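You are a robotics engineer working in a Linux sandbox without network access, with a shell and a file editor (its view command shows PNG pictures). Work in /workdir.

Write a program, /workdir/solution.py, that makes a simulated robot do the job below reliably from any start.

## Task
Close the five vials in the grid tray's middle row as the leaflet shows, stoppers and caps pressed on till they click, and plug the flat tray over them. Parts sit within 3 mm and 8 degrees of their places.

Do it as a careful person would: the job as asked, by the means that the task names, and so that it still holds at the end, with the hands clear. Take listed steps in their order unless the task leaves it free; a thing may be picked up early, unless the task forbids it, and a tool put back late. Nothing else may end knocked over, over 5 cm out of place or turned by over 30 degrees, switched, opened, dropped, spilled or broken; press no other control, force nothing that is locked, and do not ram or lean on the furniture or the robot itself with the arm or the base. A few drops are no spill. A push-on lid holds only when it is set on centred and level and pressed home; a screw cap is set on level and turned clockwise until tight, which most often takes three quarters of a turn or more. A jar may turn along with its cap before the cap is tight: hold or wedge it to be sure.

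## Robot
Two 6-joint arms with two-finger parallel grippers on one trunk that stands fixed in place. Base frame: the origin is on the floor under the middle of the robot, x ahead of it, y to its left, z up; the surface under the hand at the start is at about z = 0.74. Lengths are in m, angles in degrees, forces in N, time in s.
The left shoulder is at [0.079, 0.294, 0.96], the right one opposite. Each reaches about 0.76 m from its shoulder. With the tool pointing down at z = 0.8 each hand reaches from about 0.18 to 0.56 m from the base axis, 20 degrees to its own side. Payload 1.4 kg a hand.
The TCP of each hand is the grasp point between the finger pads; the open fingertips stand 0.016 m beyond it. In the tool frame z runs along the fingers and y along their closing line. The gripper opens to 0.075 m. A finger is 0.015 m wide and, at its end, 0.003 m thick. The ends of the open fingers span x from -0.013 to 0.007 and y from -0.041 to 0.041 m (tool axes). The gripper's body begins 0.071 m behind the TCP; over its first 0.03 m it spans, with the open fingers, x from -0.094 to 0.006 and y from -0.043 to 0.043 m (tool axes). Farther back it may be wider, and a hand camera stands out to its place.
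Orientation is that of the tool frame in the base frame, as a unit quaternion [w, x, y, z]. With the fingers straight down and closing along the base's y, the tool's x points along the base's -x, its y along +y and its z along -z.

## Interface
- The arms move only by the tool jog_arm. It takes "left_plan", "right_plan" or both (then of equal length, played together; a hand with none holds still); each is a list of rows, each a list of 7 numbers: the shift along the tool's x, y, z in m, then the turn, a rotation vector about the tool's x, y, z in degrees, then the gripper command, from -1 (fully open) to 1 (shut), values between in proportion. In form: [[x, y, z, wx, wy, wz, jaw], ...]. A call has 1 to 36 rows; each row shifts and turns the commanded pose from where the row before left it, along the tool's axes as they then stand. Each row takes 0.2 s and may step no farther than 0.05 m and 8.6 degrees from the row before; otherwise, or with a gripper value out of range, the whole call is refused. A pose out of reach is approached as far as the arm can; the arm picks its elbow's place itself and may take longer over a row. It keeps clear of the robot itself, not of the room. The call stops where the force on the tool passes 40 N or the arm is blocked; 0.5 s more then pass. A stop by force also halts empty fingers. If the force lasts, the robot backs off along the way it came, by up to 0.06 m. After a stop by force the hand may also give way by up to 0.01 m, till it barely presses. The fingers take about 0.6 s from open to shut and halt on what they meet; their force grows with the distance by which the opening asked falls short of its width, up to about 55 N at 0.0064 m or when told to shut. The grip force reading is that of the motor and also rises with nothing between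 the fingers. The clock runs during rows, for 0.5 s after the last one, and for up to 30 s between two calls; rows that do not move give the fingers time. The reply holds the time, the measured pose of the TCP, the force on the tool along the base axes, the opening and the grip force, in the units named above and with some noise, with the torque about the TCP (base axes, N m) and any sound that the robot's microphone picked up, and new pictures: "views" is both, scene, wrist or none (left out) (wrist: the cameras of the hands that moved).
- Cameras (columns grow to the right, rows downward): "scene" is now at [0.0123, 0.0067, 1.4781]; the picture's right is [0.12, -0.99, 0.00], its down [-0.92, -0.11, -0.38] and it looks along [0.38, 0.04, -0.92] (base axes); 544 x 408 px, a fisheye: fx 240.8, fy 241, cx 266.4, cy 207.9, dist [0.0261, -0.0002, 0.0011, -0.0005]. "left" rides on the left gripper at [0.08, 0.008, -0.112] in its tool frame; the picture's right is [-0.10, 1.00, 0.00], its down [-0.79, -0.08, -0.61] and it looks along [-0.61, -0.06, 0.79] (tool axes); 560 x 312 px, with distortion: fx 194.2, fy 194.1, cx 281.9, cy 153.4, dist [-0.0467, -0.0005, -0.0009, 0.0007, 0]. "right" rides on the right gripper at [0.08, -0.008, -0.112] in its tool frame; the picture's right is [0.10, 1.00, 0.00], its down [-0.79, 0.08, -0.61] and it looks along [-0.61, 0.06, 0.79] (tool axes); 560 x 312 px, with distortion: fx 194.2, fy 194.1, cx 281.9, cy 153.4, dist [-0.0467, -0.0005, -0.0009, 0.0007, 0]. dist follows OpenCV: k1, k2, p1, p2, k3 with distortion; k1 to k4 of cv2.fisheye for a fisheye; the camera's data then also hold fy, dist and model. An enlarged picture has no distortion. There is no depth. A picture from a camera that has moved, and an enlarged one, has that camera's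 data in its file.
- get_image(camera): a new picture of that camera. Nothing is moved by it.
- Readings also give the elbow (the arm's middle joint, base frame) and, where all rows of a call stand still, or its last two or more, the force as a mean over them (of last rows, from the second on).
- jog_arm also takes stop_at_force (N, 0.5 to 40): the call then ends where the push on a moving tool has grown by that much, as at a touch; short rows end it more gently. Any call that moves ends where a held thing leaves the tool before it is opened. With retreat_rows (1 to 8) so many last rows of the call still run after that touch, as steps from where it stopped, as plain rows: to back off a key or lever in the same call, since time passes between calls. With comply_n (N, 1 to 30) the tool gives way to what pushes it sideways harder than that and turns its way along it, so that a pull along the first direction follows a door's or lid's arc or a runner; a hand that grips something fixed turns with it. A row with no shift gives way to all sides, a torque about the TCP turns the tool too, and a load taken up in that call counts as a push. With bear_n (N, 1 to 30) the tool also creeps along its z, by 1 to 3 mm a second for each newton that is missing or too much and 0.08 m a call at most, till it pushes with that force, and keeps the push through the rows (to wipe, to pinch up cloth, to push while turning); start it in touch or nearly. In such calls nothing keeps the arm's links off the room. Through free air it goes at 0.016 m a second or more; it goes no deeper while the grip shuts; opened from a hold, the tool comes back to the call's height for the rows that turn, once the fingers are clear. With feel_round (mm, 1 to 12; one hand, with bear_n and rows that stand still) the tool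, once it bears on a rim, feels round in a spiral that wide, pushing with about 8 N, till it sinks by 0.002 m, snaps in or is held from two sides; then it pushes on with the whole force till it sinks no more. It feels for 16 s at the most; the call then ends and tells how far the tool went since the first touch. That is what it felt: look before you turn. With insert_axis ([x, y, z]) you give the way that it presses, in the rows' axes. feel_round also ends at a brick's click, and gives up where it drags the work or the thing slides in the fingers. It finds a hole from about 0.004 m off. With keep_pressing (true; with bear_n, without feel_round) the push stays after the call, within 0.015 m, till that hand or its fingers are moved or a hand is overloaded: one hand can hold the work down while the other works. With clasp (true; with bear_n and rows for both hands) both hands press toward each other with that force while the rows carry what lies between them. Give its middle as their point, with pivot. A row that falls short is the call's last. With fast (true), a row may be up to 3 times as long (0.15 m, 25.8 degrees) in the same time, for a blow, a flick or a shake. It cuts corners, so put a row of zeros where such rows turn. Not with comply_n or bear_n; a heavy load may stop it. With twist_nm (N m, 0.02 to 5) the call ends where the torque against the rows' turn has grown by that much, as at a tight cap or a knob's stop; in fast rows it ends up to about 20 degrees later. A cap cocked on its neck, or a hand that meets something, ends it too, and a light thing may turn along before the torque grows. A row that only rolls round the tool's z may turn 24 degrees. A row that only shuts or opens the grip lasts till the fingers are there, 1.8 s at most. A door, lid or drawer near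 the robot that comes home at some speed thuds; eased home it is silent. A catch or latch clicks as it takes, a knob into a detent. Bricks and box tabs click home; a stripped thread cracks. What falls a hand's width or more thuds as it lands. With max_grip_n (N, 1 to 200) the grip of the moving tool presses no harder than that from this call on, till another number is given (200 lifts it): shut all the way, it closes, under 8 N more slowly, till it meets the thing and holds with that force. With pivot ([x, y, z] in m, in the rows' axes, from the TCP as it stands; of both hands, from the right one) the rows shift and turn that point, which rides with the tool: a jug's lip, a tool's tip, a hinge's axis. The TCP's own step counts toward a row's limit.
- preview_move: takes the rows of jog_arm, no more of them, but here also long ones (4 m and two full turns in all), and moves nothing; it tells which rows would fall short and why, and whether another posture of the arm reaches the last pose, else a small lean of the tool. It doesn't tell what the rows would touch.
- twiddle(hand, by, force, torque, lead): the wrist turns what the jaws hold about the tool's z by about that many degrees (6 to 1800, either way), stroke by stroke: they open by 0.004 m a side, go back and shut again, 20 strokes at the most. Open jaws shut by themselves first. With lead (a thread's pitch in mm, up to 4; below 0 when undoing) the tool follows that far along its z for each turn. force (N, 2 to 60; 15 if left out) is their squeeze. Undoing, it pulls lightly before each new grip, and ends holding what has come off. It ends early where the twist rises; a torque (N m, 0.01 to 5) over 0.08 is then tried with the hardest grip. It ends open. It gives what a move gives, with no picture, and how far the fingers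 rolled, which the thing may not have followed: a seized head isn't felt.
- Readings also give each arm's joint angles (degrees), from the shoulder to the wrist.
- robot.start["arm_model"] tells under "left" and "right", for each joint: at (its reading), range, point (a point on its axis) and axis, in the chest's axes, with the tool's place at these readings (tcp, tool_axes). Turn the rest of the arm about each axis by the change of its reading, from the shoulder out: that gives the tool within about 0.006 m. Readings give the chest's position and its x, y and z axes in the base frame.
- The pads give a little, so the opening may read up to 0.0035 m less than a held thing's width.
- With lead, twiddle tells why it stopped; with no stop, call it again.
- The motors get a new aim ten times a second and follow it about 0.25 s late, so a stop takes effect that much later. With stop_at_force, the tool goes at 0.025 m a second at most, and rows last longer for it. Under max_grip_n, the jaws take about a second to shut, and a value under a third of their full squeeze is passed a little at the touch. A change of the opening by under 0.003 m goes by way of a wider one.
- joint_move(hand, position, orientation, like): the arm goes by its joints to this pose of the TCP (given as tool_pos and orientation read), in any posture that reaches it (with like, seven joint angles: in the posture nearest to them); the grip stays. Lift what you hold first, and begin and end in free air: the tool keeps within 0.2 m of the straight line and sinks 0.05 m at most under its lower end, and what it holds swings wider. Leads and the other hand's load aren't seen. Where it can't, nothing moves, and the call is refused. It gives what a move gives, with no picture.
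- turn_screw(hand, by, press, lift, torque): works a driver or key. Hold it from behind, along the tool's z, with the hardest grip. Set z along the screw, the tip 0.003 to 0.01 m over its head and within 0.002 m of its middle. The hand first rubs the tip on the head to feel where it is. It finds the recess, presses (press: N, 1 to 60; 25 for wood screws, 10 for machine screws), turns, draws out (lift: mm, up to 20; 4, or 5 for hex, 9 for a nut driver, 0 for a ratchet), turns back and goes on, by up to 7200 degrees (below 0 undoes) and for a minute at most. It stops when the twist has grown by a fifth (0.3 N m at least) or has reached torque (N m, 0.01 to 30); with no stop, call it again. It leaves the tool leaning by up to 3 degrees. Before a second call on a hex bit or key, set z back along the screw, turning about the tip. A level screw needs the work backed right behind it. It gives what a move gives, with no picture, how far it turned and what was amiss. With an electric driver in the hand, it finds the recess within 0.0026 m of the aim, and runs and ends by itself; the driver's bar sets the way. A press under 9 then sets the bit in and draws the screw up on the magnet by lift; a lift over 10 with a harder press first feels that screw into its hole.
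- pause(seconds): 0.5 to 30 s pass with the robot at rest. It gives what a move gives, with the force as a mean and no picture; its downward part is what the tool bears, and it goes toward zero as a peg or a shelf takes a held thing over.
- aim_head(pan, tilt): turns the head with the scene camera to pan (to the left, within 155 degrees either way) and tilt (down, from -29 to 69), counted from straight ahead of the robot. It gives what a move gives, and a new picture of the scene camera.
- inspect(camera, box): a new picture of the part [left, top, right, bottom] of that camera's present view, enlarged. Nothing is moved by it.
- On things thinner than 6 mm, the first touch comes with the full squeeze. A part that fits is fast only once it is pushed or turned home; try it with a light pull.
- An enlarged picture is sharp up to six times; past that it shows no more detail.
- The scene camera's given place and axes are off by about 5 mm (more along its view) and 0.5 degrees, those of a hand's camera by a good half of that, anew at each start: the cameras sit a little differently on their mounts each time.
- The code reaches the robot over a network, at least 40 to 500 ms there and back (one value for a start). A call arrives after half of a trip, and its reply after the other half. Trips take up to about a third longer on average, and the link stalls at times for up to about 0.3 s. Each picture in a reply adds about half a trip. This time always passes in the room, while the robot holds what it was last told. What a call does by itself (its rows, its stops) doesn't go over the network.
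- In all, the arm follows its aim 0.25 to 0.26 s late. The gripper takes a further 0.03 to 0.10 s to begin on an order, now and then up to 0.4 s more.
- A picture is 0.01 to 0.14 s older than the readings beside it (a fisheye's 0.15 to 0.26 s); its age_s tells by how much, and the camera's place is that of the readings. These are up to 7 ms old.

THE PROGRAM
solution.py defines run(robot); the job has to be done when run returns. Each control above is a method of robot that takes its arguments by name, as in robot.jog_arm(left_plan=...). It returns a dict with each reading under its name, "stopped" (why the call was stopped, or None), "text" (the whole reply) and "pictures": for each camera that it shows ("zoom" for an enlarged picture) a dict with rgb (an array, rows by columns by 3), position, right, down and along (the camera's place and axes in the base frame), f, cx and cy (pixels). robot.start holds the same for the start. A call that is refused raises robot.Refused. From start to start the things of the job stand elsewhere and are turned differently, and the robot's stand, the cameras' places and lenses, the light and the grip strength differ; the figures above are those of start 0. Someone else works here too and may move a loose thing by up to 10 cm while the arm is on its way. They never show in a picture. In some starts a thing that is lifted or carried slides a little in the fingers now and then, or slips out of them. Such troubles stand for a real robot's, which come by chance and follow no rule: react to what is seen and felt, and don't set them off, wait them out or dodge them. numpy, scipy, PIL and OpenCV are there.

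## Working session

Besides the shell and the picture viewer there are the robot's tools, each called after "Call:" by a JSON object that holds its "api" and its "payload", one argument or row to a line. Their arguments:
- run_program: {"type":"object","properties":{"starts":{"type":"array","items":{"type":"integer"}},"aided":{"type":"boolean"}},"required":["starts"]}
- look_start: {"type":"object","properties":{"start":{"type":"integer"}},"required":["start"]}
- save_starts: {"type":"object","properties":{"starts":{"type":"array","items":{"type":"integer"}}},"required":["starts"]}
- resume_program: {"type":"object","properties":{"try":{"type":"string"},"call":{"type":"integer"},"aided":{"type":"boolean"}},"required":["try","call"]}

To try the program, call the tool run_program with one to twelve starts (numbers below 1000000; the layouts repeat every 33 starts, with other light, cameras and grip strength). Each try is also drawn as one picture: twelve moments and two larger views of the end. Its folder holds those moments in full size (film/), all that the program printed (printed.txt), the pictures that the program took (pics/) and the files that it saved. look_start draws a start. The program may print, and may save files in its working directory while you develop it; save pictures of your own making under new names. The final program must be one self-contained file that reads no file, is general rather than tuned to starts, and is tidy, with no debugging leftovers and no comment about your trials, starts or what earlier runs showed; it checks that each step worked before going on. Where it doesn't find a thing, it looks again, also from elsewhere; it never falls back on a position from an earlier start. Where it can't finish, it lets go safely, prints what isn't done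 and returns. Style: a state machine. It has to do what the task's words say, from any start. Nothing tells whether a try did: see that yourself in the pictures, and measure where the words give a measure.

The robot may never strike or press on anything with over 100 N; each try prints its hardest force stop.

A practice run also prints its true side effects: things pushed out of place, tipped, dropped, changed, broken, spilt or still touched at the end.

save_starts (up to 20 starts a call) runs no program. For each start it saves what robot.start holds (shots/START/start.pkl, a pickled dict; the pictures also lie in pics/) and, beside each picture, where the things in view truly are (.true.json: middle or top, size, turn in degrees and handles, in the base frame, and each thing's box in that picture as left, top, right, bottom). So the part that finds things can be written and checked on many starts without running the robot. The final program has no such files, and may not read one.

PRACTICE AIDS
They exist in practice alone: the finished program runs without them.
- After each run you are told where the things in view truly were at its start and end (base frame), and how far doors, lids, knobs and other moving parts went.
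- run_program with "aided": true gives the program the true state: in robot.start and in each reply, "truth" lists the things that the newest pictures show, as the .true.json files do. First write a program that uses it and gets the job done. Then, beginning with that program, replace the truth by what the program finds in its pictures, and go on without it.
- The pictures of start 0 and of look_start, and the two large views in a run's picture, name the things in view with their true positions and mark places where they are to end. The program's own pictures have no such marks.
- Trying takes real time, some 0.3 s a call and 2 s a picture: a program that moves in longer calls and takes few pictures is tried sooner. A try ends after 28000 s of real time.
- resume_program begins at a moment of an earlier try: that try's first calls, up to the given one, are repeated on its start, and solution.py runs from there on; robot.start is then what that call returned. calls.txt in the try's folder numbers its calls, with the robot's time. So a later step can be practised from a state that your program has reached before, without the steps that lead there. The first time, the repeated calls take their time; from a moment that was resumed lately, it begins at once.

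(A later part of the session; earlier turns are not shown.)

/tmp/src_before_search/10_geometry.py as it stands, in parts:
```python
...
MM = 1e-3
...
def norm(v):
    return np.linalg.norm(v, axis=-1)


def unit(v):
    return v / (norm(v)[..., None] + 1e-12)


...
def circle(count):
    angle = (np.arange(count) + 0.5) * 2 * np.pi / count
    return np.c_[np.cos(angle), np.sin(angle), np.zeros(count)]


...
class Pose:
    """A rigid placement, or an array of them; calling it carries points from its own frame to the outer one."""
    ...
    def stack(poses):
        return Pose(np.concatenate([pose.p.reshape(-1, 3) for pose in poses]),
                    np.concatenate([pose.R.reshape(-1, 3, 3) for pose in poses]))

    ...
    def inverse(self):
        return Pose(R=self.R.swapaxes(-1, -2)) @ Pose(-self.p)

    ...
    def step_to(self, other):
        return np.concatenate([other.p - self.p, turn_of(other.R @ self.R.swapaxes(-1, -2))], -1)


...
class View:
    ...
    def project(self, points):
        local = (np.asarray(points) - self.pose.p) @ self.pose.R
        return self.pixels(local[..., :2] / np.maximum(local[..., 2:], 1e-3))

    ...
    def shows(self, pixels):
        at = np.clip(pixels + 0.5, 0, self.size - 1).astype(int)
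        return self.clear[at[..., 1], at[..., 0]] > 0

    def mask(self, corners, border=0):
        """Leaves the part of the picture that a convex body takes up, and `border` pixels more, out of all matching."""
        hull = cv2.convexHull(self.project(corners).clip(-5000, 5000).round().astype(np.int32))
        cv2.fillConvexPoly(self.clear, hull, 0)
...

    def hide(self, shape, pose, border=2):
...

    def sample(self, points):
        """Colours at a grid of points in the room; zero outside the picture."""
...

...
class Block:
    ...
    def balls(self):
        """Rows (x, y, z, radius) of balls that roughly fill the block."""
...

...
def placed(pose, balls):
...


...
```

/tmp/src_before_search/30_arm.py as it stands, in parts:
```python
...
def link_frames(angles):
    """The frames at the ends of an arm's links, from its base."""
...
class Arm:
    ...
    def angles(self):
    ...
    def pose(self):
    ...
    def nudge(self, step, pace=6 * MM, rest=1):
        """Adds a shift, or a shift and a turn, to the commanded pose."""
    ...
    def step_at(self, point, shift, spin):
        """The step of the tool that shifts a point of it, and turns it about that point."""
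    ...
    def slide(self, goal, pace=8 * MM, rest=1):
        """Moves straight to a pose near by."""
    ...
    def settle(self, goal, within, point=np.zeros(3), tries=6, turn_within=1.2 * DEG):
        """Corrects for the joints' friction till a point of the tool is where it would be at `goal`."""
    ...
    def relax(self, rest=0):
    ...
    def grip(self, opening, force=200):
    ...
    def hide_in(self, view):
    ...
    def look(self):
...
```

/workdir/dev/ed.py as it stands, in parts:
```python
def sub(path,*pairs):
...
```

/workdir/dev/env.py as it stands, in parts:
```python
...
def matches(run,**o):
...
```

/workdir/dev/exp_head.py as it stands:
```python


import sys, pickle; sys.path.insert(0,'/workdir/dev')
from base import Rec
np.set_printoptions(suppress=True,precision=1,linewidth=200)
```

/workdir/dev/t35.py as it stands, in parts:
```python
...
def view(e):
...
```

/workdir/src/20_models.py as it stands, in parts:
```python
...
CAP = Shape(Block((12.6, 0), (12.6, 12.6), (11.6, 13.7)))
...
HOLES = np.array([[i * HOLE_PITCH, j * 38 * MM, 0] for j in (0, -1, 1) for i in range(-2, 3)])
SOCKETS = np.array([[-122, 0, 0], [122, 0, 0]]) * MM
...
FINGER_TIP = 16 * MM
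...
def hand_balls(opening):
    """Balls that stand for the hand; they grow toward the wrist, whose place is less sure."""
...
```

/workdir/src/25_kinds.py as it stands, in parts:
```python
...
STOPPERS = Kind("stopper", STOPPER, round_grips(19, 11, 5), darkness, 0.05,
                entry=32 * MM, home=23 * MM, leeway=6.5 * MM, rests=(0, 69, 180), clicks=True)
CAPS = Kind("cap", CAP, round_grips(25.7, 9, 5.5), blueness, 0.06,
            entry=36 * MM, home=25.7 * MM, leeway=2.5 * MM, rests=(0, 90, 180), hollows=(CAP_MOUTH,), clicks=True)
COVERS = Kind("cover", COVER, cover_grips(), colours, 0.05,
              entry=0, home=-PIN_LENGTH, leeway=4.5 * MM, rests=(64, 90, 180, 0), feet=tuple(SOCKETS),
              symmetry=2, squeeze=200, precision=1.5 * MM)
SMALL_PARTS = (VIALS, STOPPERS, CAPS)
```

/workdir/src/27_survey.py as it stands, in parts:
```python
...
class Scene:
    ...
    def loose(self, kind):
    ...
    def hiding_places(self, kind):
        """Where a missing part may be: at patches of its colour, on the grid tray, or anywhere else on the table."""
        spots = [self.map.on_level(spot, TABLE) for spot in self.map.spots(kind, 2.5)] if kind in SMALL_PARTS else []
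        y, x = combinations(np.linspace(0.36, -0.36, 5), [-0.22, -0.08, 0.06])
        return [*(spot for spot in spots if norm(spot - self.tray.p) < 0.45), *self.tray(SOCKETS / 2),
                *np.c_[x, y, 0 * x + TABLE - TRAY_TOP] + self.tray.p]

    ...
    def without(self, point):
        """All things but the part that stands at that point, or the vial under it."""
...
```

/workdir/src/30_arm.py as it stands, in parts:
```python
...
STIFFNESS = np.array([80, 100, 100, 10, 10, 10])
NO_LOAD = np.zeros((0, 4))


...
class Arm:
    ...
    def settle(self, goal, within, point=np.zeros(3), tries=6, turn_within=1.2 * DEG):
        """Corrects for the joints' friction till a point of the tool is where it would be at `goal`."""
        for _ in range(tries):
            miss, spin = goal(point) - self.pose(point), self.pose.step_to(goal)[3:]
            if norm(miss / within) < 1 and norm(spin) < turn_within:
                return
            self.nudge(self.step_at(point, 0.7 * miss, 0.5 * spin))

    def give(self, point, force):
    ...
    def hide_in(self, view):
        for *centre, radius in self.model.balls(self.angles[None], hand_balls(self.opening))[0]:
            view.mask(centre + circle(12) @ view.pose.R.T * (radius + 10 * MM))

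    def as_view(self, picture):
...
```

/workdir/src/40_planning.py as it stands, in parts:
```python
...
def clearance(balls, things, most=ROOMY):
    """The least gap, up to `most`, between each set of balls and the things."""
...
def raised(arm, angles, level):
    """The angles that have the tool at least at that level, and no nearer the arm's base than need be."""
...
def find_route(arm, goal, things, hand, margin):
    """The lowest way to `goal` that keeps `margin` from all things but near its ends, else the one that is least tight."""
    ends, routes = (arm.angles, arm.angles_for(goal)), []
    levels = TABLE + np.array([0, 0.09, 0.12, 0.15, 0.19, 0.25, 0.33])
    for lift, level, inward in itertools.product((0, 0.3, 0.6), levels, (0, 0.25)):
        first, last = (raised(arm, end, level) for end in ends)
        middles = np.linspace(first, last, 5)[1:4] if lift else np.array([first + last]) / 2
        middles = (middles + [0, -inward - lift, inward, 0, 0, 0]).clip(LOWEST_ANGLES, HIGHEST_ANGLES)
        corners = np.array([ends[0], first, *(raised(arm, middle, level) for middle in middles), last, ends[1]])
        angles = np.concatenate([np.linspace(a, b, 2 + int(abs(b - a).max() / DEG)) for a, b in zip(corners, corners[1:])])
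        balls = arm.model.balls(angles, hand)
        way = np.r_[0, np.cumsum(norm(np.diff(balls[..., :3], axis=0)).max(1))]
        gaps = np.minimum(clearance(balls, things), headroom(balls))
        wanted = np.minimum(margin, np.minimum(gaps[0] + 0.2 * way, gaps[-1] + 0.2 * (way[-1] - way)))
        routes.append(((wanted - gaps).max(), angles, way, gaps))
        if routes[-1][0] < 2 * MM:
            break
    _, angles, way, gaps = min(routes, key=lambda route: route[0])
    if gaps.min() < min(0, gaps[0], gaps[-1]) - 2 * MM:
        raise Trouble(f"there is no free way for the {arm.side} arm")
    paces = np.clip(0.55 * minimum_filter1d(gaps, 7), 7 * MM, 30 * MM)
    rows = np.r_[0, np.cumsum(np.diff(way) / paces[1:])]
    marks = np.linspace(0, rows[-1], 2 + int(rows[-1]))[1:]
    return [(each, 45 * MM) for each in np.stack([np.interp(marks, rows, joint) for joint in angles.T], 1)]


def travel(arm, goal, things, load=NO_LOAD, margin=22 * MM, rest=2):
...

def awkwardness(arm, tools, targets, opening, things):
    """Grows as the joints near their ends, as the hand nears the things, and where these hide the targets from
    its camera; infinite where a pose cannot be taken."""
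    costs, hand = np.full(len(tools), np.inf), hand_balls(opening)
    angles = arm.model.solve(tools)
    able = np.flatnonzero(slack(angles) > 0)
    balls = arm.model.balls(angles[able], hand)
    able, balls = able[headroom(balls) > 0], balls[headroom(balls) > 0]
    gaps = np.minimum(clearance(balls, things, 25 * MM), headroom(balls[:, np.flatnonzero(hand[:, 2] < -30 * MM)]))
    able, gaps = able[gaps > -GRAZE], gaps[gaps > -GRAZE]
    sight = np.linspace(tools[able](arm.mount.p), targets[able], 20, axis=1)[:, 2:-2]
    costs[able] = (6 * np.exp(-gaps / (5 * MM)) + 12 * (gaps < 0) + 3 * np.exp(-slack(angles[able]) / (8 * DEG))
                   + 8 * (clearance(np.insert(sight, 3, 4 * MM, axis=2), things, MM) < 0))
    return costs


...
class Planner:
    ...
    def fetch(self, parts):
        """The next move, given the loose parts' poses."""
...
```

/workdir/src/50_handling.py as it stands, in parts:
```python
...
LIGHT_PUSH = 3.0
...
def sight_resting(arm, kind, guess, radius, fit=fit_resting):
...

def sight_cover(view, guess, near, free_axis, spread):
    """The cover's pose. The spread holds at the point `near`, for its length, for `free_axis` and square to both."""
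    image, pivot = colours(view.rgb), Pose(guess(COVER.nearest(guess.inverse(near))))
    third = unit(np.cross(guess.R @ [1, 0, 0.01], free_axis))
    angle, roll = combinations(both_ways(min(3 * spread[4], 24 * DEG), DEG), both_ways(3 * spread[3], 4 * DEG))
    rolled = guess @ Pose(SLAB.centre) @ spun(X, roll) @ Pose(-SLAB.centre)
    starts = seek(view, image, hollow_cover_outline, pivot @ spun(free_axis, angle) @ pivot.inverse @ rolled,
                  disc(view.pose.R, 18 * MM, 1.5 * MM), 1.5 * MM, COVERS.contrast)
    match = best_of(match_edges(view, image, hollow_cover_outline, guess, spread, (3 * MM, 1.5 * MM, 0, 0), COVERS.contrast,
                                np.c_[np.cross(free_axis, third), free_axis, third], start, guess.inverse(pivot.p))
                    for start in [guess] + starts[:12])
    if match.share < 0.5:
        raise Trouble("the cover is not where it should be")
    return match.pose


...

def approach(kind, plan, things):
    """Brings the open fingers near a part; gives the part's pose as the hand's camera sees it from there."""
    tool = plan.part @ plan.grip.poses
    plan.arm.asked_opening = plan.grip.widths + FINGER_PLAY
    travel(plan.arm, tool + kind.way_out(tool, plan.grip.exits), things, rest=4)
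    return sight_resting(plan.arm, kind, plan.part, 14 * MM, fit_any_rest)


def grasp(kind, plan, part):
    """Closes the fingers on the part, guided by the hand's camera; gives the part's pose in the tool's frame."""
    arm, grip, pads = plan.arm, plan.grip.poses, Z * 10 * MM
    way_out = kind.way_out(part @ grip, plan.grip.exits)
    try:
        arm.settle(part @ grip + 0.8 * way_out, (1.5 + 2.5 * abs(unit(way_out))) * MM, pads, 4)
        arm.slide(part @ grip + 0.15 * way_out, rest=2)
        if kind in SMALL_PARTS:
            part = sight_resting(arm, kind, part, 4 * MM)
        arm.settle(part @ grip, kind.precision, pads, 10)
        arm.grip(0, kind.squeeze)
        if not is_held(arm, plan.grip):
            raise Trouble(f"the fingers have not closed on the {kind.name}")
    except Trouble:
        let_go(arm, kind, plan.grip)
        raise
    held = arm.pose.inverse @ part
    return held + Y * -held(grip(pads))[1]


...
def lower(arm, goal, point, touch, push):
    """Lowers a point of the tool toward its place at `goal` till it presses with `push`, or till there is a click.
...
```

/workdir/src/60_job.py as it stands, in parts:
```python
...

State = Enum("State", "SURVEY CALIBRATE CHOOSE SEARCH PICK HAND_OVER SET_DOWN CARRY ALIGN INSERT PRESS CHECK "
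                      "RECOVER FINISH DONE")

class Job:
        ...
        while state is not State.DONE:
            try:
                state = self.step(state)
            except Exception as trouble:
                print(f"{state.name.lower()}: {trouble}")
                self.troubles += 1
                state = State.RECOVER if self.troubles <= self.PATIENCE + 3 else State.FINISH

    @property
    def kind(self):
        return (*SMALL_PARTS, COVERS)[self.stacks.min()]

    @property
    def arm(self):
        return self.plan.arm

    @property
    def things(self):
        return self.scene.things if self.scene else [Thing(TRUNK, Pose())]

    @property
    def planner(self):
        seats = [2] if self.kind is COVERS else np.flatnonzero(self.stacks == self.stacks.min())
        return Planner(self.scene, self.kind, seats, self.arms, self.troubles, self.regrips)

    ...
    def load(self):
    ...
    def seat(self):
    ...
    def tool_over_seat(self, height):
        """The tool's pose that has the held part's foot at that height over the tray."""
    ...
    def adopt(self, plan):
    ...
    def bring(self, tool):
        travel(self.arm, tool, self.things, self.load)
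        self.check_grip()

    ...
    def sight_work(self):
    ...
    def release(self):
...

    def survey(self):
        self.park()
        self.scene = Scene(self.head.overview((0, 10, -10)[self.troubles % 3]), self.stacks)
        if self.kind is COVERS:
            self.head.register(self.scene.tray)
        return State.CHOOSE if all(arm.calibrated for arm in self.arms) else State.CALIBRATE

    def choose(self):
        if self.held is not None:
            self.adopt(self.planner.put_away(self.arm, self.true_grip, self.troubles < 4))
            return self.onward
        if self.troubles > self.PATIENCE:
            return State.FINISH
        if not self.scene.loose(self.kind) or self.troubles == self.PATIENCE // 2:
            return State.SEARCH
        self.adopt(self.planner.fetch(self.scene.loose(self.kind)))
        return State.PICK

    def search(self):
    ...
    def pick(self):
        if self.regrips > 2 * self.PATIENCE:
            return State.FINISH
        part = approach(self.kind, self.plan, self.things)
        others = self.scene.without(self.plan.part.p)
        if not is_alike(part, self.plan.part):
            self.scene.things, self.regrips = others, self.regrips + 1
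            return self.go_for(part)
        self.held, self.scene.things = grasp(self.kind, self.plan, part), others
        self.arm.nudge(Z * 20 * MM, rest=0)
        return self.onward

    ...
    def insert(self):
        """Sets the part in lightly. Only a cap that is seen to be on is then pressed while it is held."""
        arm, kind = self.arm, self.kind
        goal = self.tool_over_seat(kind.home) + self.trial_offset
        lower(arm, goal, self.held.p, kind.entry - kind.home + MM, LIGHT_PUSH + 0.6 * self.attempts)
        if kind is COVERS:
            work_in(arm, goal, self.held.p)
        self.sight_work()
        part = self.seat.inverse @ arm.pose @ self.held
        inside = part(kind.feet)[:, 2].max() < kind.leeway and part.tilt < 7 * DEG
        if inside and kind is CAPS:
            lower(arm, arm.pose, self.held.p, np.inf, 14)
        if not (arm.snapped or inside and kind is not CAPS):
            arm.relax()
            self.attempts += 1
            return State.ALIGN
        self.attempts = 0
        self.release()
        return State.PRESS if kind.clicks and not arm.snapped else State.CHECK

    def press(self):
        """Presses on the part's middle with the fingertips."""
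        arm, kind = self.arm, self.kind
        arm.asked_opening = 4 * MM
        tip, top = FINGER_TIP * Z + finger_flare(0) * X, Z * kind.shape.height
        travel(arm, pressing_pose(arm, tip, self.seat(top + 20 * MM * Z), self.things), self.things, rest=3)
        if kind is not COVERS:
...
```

View /workdir/pics/a.png

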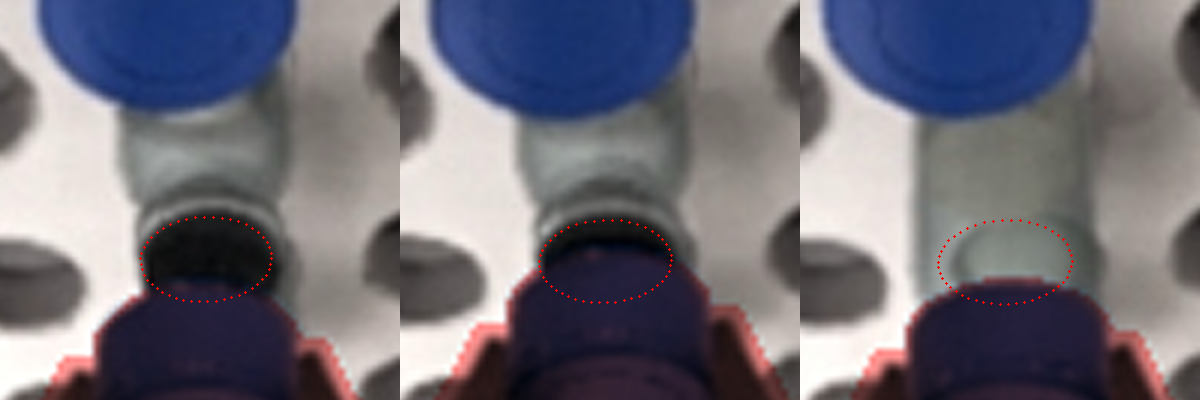

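```bash
cd /workdir && export OMP_NUM_THREADS=1 OPENBLAS_NUM_THREADS=1 && python3 - <<'E'
import sys; sys.path.insert(0,'dev')
from ed import *
sub('src/30_arm.py',
'''        """Corrects for the joints' friction till a point of the tool is where it would be at `goal`."""
        for _ in range(tries):
            miss, spin = goal(point) - self.pose(point), self.pose.step_to(goal)[3:]
            if norm(miss / within) < 1 and norm(spin) < turn_within:
                return
            self.nudge(self.step_at(point, 0.7 * miss, 0.5 * spin))
''','''        """Corrects for the joints' friction till a point of the tool is where it would be at `goal`, or the hand is held up."""
        for _ in range(tries):
            miss, spin = goal(point) - self.pose(point), self.pose.step_to(goal)[3:]
            if norm(miss / within) < 1 and norm(spin) < turn_within:
                break
            self.nudge(self.step_at(point, 0.7 * miss, 0.5 * spin))
            if norm(self.force / MOST_FRICTION) > 1:
                self.relax()
                break
''',
'''NO_LOAD = np.zeros((0, 4))
''','''MOST_FRICTION = np.array([20, 20, 11])
NO_LOAD = np.zeros((0, 4))
''',
'''        for *centre, radius in self.model.balls(self.angles[None], hand_balls(self.opening))[0]:
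            view.mask(centre + circle(12) @ view.pose.R.T * (radius + 10 * MM))
''','''        ring, joints = circle(12) @ view.pose.R.T, self.model.base(Pose.stack(link_frames(self.angles)).p)
        for *centre, radius in placed(self.pose, hand_balls(self.opening)):
            view.mask(centre + ring * (radius + 10 * MM))
        for first, second in zip(joints[:3], joints[1:]):
            view.mask(np.r_[first + ring * 55 * MM, second + ring * 55 * MM])
''')
sub('src/40_planning.py',
'''    for lift, level, inward in itertools.product((0, 0.3, 0.6), levels, (0, 0.25)):
        first, last = (raised(arm, end, level) for end in ends)
''','''    detours = ((0, 0), (0.3, 0), (0, 0.05), (0, -0.05), (0.6, 0))
    for (lift, swing), level, inward in itertools.product(detours, levels, (0, 0.25)):
        first, last = (raised(arm, end + [swing, 0, 0, 0, 0, 0], level) for end in ends)
''',
'''def awkwardness(arm, tools, targets, opening, things):
''','''def is_hidden(arm, tools, targets, things):
    """For each pose of the tool, whether the things hide its target from the hand's camera."""
    sight = np.linspace(tools(arm.mount.p), targets, 20, axis=1)[:, 2:-2]
    return clearance(np.insert(sight, 3, 4 * MM, axis=2), things, MM) < 0


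def awkwardness(arm, tools, targets, opening, things):
''',
'''    sight = np.linspace(tools[able](arm.mount.p), targets[able], 20, axis=1)[:, 2:-2]
''','',
'''8 * (clearance(np.insert(sight, 3, 4 * MM, axis=2), things, MM) < 0))''','''8 * is_hidden(arm, tools[able], targets[able], things))''',
'''    """Grows as the joints near their ends, as the hand nears the things, and where these hide the targets from
    its camera; infinite where a pose cannot be taken."""''','''    """Grows as the joints near their ends, as the hand nears the things, and where these hide the targets;
    infinite where a pose cannot be taken."""''')
sub('src/50_handling.py',
'''def sight_cover(view''','''def shows_stopper(view, cap, hole):
    """Whether a dark stopper is to be seen over that hole of the white tray, beneath the lifted cap."""
    view.hide(CAP, cap, 0)
    rings = hole(np.array([circle(48) * 8 * MM + Z * (STOPPERS.home + 11 * MM), circle(48) * 21 * MM]))
    (stopper, tray), seen = view.sample(rings)[..., 1], view.shows(view.project(rings[0]))
    return not seen.any() or np.median(stopper[seen]) < 0.5 * np.percentile(tray, 80)


def sight_cover(view''',
'''def approach(kind, plan, things):
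''','''def approach(kind, plan, things, blind=False):
''',
'''    return sight_resting(plan.arm, kind, plan.part, 14 * MM, fit_any_rest)
''','''    return plan.part if blind else sight_resting(plan.arm, kind, plan.part, 14 * MM, fit_any_rest)
''',
'''def grasp(kind, plan, part):''','''def grasp(kind, plan, part, blind=False):''',
'''        arm.settle(part @ grip + 0.8 * way_out, (1.5 + 2.5 * abs(unit(way_out))) * MM, pads, 4)
        arm.slide(part @ grip + 0.15 * way_out, rest=2)
        if kind in SMALL_PARTS:
''','''        for share in (0.8, 0.5):
            arm.settle(part @ grip + share * way_out, (1.5 + 2.5 * abs(unit(way_out))) * MM, pads, 4)
        arm.slide(part @ grip + 0.15 * way_out, rest=2)
        if kind in SMALL_PARTS and not blind:
''')
sub('src/60_job.py',
'''ALIGN INSERT PRESS CHECK "
                      "RECOVER''','''ALIGN INSERT TUG PRESS "
                      "CHECK RECOVER''',
'''    @property
    def true_grip(self):
''','''    @property
    def blind(self):
        """Whether the hand that is to take a small part will not see it then."""
        tools, things = self.plan.part @ self.plan.grip.poses[None], self.scene.without(self.plan.part.p)
        return self.kind in SMALL_PARTS and is_hidden(self.arm, tools, tools(FINGER_TIP * Z), things).all()

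    @property
    def true_grip(self):
''',
'''        travel(self.arm, tool, self.things, self.load)
''','''        travel(self.arm, tool, self.things, self.load, 20 * MM + 0.18 * self.kind.shape.size)
''',
'''        self.adopt(self.planner.fetch(self.scene.loose(self.kind)))
        return State.PICK
''','''        self.adopt(self.planner.fetch(self.scene.loose(self.kind)))
        return State.SEARCH if self.blind else State.PICK
''',
'''        part = approach(self.kind, self.plan, self.things)
''','''        part = approach(self.kind, self.plan, self.things, self.blind)
''',
'''grasp(self.kind, self.plan, part), others
        self.arm.nudge(Z * 20 * MM, rest=0)
''','''grasp(self.kind, self.plan, part, self.blind), others
        self.arm.nudge(Z * (35 if self.kind is COVERS else 20) * MM, rest=0)
''',
'''        if inside and kind is CAPS:
            lower(arm, arm.pose, self.held.p, np.inf, 14)
        if not (arm.snapped or inside and kind is not CAPS):
            arm.relax()
            self.attempts += 1
            return State.ALIGN
        self.attempts = 0
        self.release()
        return State.PRESS if kind.clicks and not arm.snapped else State.CHECK
''','''        if inside and kind is CAPS:
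            lower(arm, arm.pose, self.held.p, np.inf, 14)
            return self.leave_in_seat() if arm.snapped else State.TUG
        return self.leave_in_seat() if inside or arm.snapped else self.try_again()

    def tug(self):
        """A cap that was not heard to click is lifted a little: if it is fast, vial and stopper come along."""
        arm = self.arm
        arm.relax()
        arm.settle(self.tool_over_seat(CAPS.entry + 7 * MM), MM, self.held.p)
        self.sight_work()
        if shows_stopper(arm.look(), arm.pose @ self.held, self.tray @ Pose(HOLES[self.plan.place])):
            return self.try_again()
        lower(arm, self.tool_over_seat(CAPS.home), self.held.p, 3 * MM, LIGHT_PUSH)
        return self.leave_in_seat() if norm(arm.pose(self.held.p) - self.seat.p) < 6 * MM else self.try_again()
''',
'''    def survey(self):
''','''    def leave_in_seat(self):
        self.attempts = 0
        self.release()
        return State.PRESS if self.kind.clicks and not self.arm.snapped else State.CHECK

    def try_again(self):
        self.arm.relax()
        self.attempts += 1
        return State.ALIGN

    def survey(self):
''')
sub('src/27_survey.py',
'''        """Where a missing part may be: at patches of its colour, on the grid tray, or anywhere else on the table."""
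''','''        """Where a part may be: where one was seen, at patches of its colour, on the grid tray, or elsewhere on the table."""
''',
'''        return [*(spot for spot in spots if norm(spot - self.tray.p) < 0.45), *self.tray(SOCKETS / 2),
                *np.c_''','''        return [*(pose.p for pose in self.loose(kind)), *(spot for spot in spots if norm(spot - self.tray.p) < 0.45),
                *self.tray(SOCKETS / 2), *np.c_''')
E
sed -n 46,124p src/10_geometry.py; cd dev; python3 t42.py | tail -3; python3 - <<'E'
from job import *
import collections
c=collections.Counter()
for run in ('029_start5','029_start0','024_start18','029_start16'):
    for v,g,p,d in matches(run,kind='cap',who='align'):
        if d['fn']=='sight_held': cap=p; continue
        c[run,run=='029_start5' and d['n']>810,bool(shows_stopper(v,cap,p@Pose(HOLES[norm(p(HOLES[:5])-cap.p).argmin()]))),p.inverse(cap.p)[2]>0.041]+=1
print(c)
j=load('029_start3',962,'recover')
for v,g,p,d in matches('029_start3',fn='sight_cover'):
    if d['n']==962:
        v.clear[:]=1; j.arm.hide_in(v); v.rgb[v.clear==0]*=[1,.6,.6]; v.rgb[v.clear==0]+=[40,0,0]; cv2.imwrite('pics/a.png',v.rgb.clip(0,255)[...,::-1].astype('uint8'))
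E
```

```text
    return Rotation.from_rotvec(np.array(rotvec).reshape(-1, 3)).as_matrix().reshape(np.shape(rotvec) + (3,))


def turn_of(matrix):
    return Rotation.from_matrix(matrix.reshape(-1, 3, 3)).as_rotvec().reshape(matrix.shape[:-1])


def combinations(*values):
    """One flat array for each list of values; together they run through every combination."""
    return [each.ravel() for each in np.meshgrid(*values, indexing="ij")]


def circle(count):
    angle = (np.arange(count) + 0.5) * 2 * np.pi / count
    return np.c_[np.cos(angle), np.sin(angle), np.zeros(count)]


def beyond(a, b):
    """The signed distance from a body that is bounded by two surfaces at right angles, given those from each."""
    return np.where((a > 0) & (b > 0), np.hypot(a, b), np.maximum(a, b))


class Pose:
    """A rigid placement, or an array of them; calling it carries points from its own frame to the outer one."""

    def __init__(self, p=(0.0, 0.0, 0.0), R=np.eye(3)):
        count = np.broadcast_shapes(np.shape(p)[:-1], np.shape(R)[:-2])
        self.p, self.R = np.zeros(count + (3,)) + p, np.zeros(count + (3, 3)) + R

    @staticmethod
    def stack(poses):
        return Pose(np.concatenate([pose.p.reshape(-1, 3) for pose in poses]),
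                    np.concatenate([pose.R.reshape(-1, 3, 3) for pose in poses]))

    def __call__(self, points):
        return points @ self.R.swapaxes(-1, -2) + (self.p if np.ndim(points) == 1 else self.p[..., None, :])

    def __matmul__(self, other):
        return Pose((self.R @ other.p[..., None])[..., 0] + self.p, self.R @ other.R)

    def __add__(self, shift):
        return Pose(self.p + shift, self.R)

    def __getitem__(self, index):
        return Pose(self.p[index], self.R[index])

    def __len__(self):
        return len(self.p)

    @property
    def inverse(self):
        return Pose(R=self.R.swapaxes(-1, -2)) @ Pose(-self.p)

    @property
    def axis(self):
        return self.R[..., 2]

    @property
    def tilt(self):
        return np.arccos(np.clip(self.R[..., 2, 2], -1, 1))

    def stepped(self, step):
        return Pose(self.p + step[..., :3], turn(step[..., 3:]) @ self.R)

    def step_to(self, other):
        return np.concatenate([other.p - self.p, turn_of(other.R @ self.R.swapaxes(-1, -2))], -1)


def spun(axis, angle):
    return Pose(R=turn(np.multiply.outer(angle, axis)))


def leaning(heading, pitch):
    """The tool with a level closing line and the fingers `pitch` off straight down, toward `heading`."""
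    return spun(Z, heading) @ spun(Y, np.pi - pitch)


def robust_fit(residual, x, spread, scale, rounds=3):
    """Gauss-Newton with Cauchy weights and a zero-mean prior of the given spread."""
1 13 min -3 at 1/183 LEAFLET [693.2 246.1 771.5]
1 13 min -3 at 1/211 LEAFLET [693.2 246.1 771.5]
33
Counter({('029_start5', True, False, np.True_): 28, ('029_start5', True, False, np.False_): 28, ('029_start5', True, True, np.False_): 10, ('024_start18', False, True, np.True_): 10, ('029_start0', False, True, np.True_): 9, ('029_start16', False, True, np.True_): 9, ('029_start5', False, True, np.True_): 7, ('029_start5', True, True, np.True_): 5, ('029_start0', False, True, np.False_): 3, ('024_start18', False, True, np.False_): 2, ('029_start5', False, True, np.False_): 1, ('029_start16', False, True, np.False_): 1})
```

View /workdir/pics/a.png

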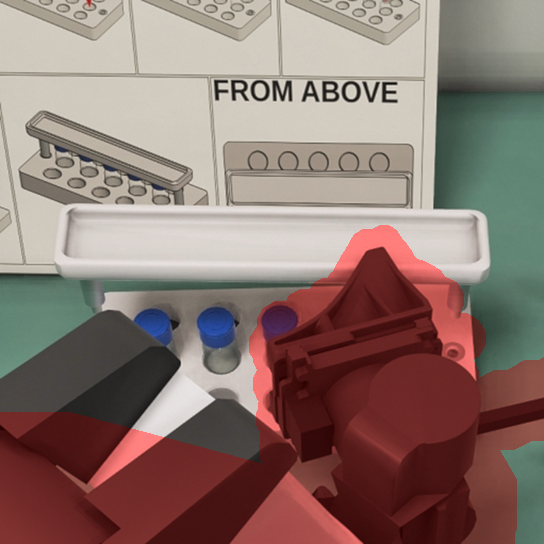

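```bash
cd /workdir && wc -l src/* dev/*.py && cat dev/build.sh
```

```text
   424 src/10_geometry.py
   137 src/20_models.py
   104 src/25_kinds.py
   285 src/27_survey.py
   236 src/30_arm.py
   224 src/40_planning.py
   212 src/50_handling.py
   381 src/60_job.py
   117 dev/base.py
    24 dev/c1.py
    11 dev/c2.py
     1 dev/c3.py
    38 dev/d1.py
     3 dev/d2.py
    24 dev/e1.py
     6 dev/e2.py
    28 dev/e3.py
    10 dev/e4.py
    31 dev/e5.py
    63 dev/e_common.py
     9 dev/e_res.py
     9 dev/ed.py
    22 dev/env.py
     5 dev/exp_head.py
    11 dev/job.py
    15 dev/mont.py
   186 dev/old_arm.py
    13 dev/plot.py
    14 dev/retries.py
    12 dev/show.py
    23 dev/smoke.py
    19 dev/snaps.py
    32 dev/t1.py
    17 dev/t10.py
    42 dev/t11.py
    12 dev/t12.py
    13 dev/t13.py
     8 dev/t14.py
    13 dev/t15.py
    21 dev/t16.py
    15 dev/t17.py
    14 dev/t18.py
    19 dev/t19.py
    20 dev/t2.py
    39 dev/t20.py
    18 dev/t21.py
    33 dev/t22.py
    24 dev/t23.py
    13 dev/t24.py
    24 dev/t25.py
    11 dev/t26.py
    21 dev/t27.py
     4 dev/t28.py
    38 dev/t29.py
    27 dev/t3.py
    21 dev/t30.py
    13 dev/t31.py
    22 dev/t32.py
    21 dev/t33.py
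    21 dev/t34.py
    35 dev/t35.py
    35 dev/t36.py
     9 dev/t37.py
     5 dev/t38.py
    20 dev/t39.py
    11 dev/t4.py
    19 dev/t40.py
    22 dev/t41.py
    12 dev/t42.py
    21 dev/t43.py
    29 dev/t5.py
    22 dev/t6.py
    43 dev/t7.py
    29 dev/t8.py
    12 dev/t9.py
     9 dev/tl.py
    85 dev/trace.py
    48 dev/trayfit.py
  3739 total
#!/bin/bash
cd /workdir; cat src/*.py > solution.py
if [ -n "$1" ]; then cat dev/exp_head.py "$@" >> solution.py; fi
python3 -m py_compile solution.py
```

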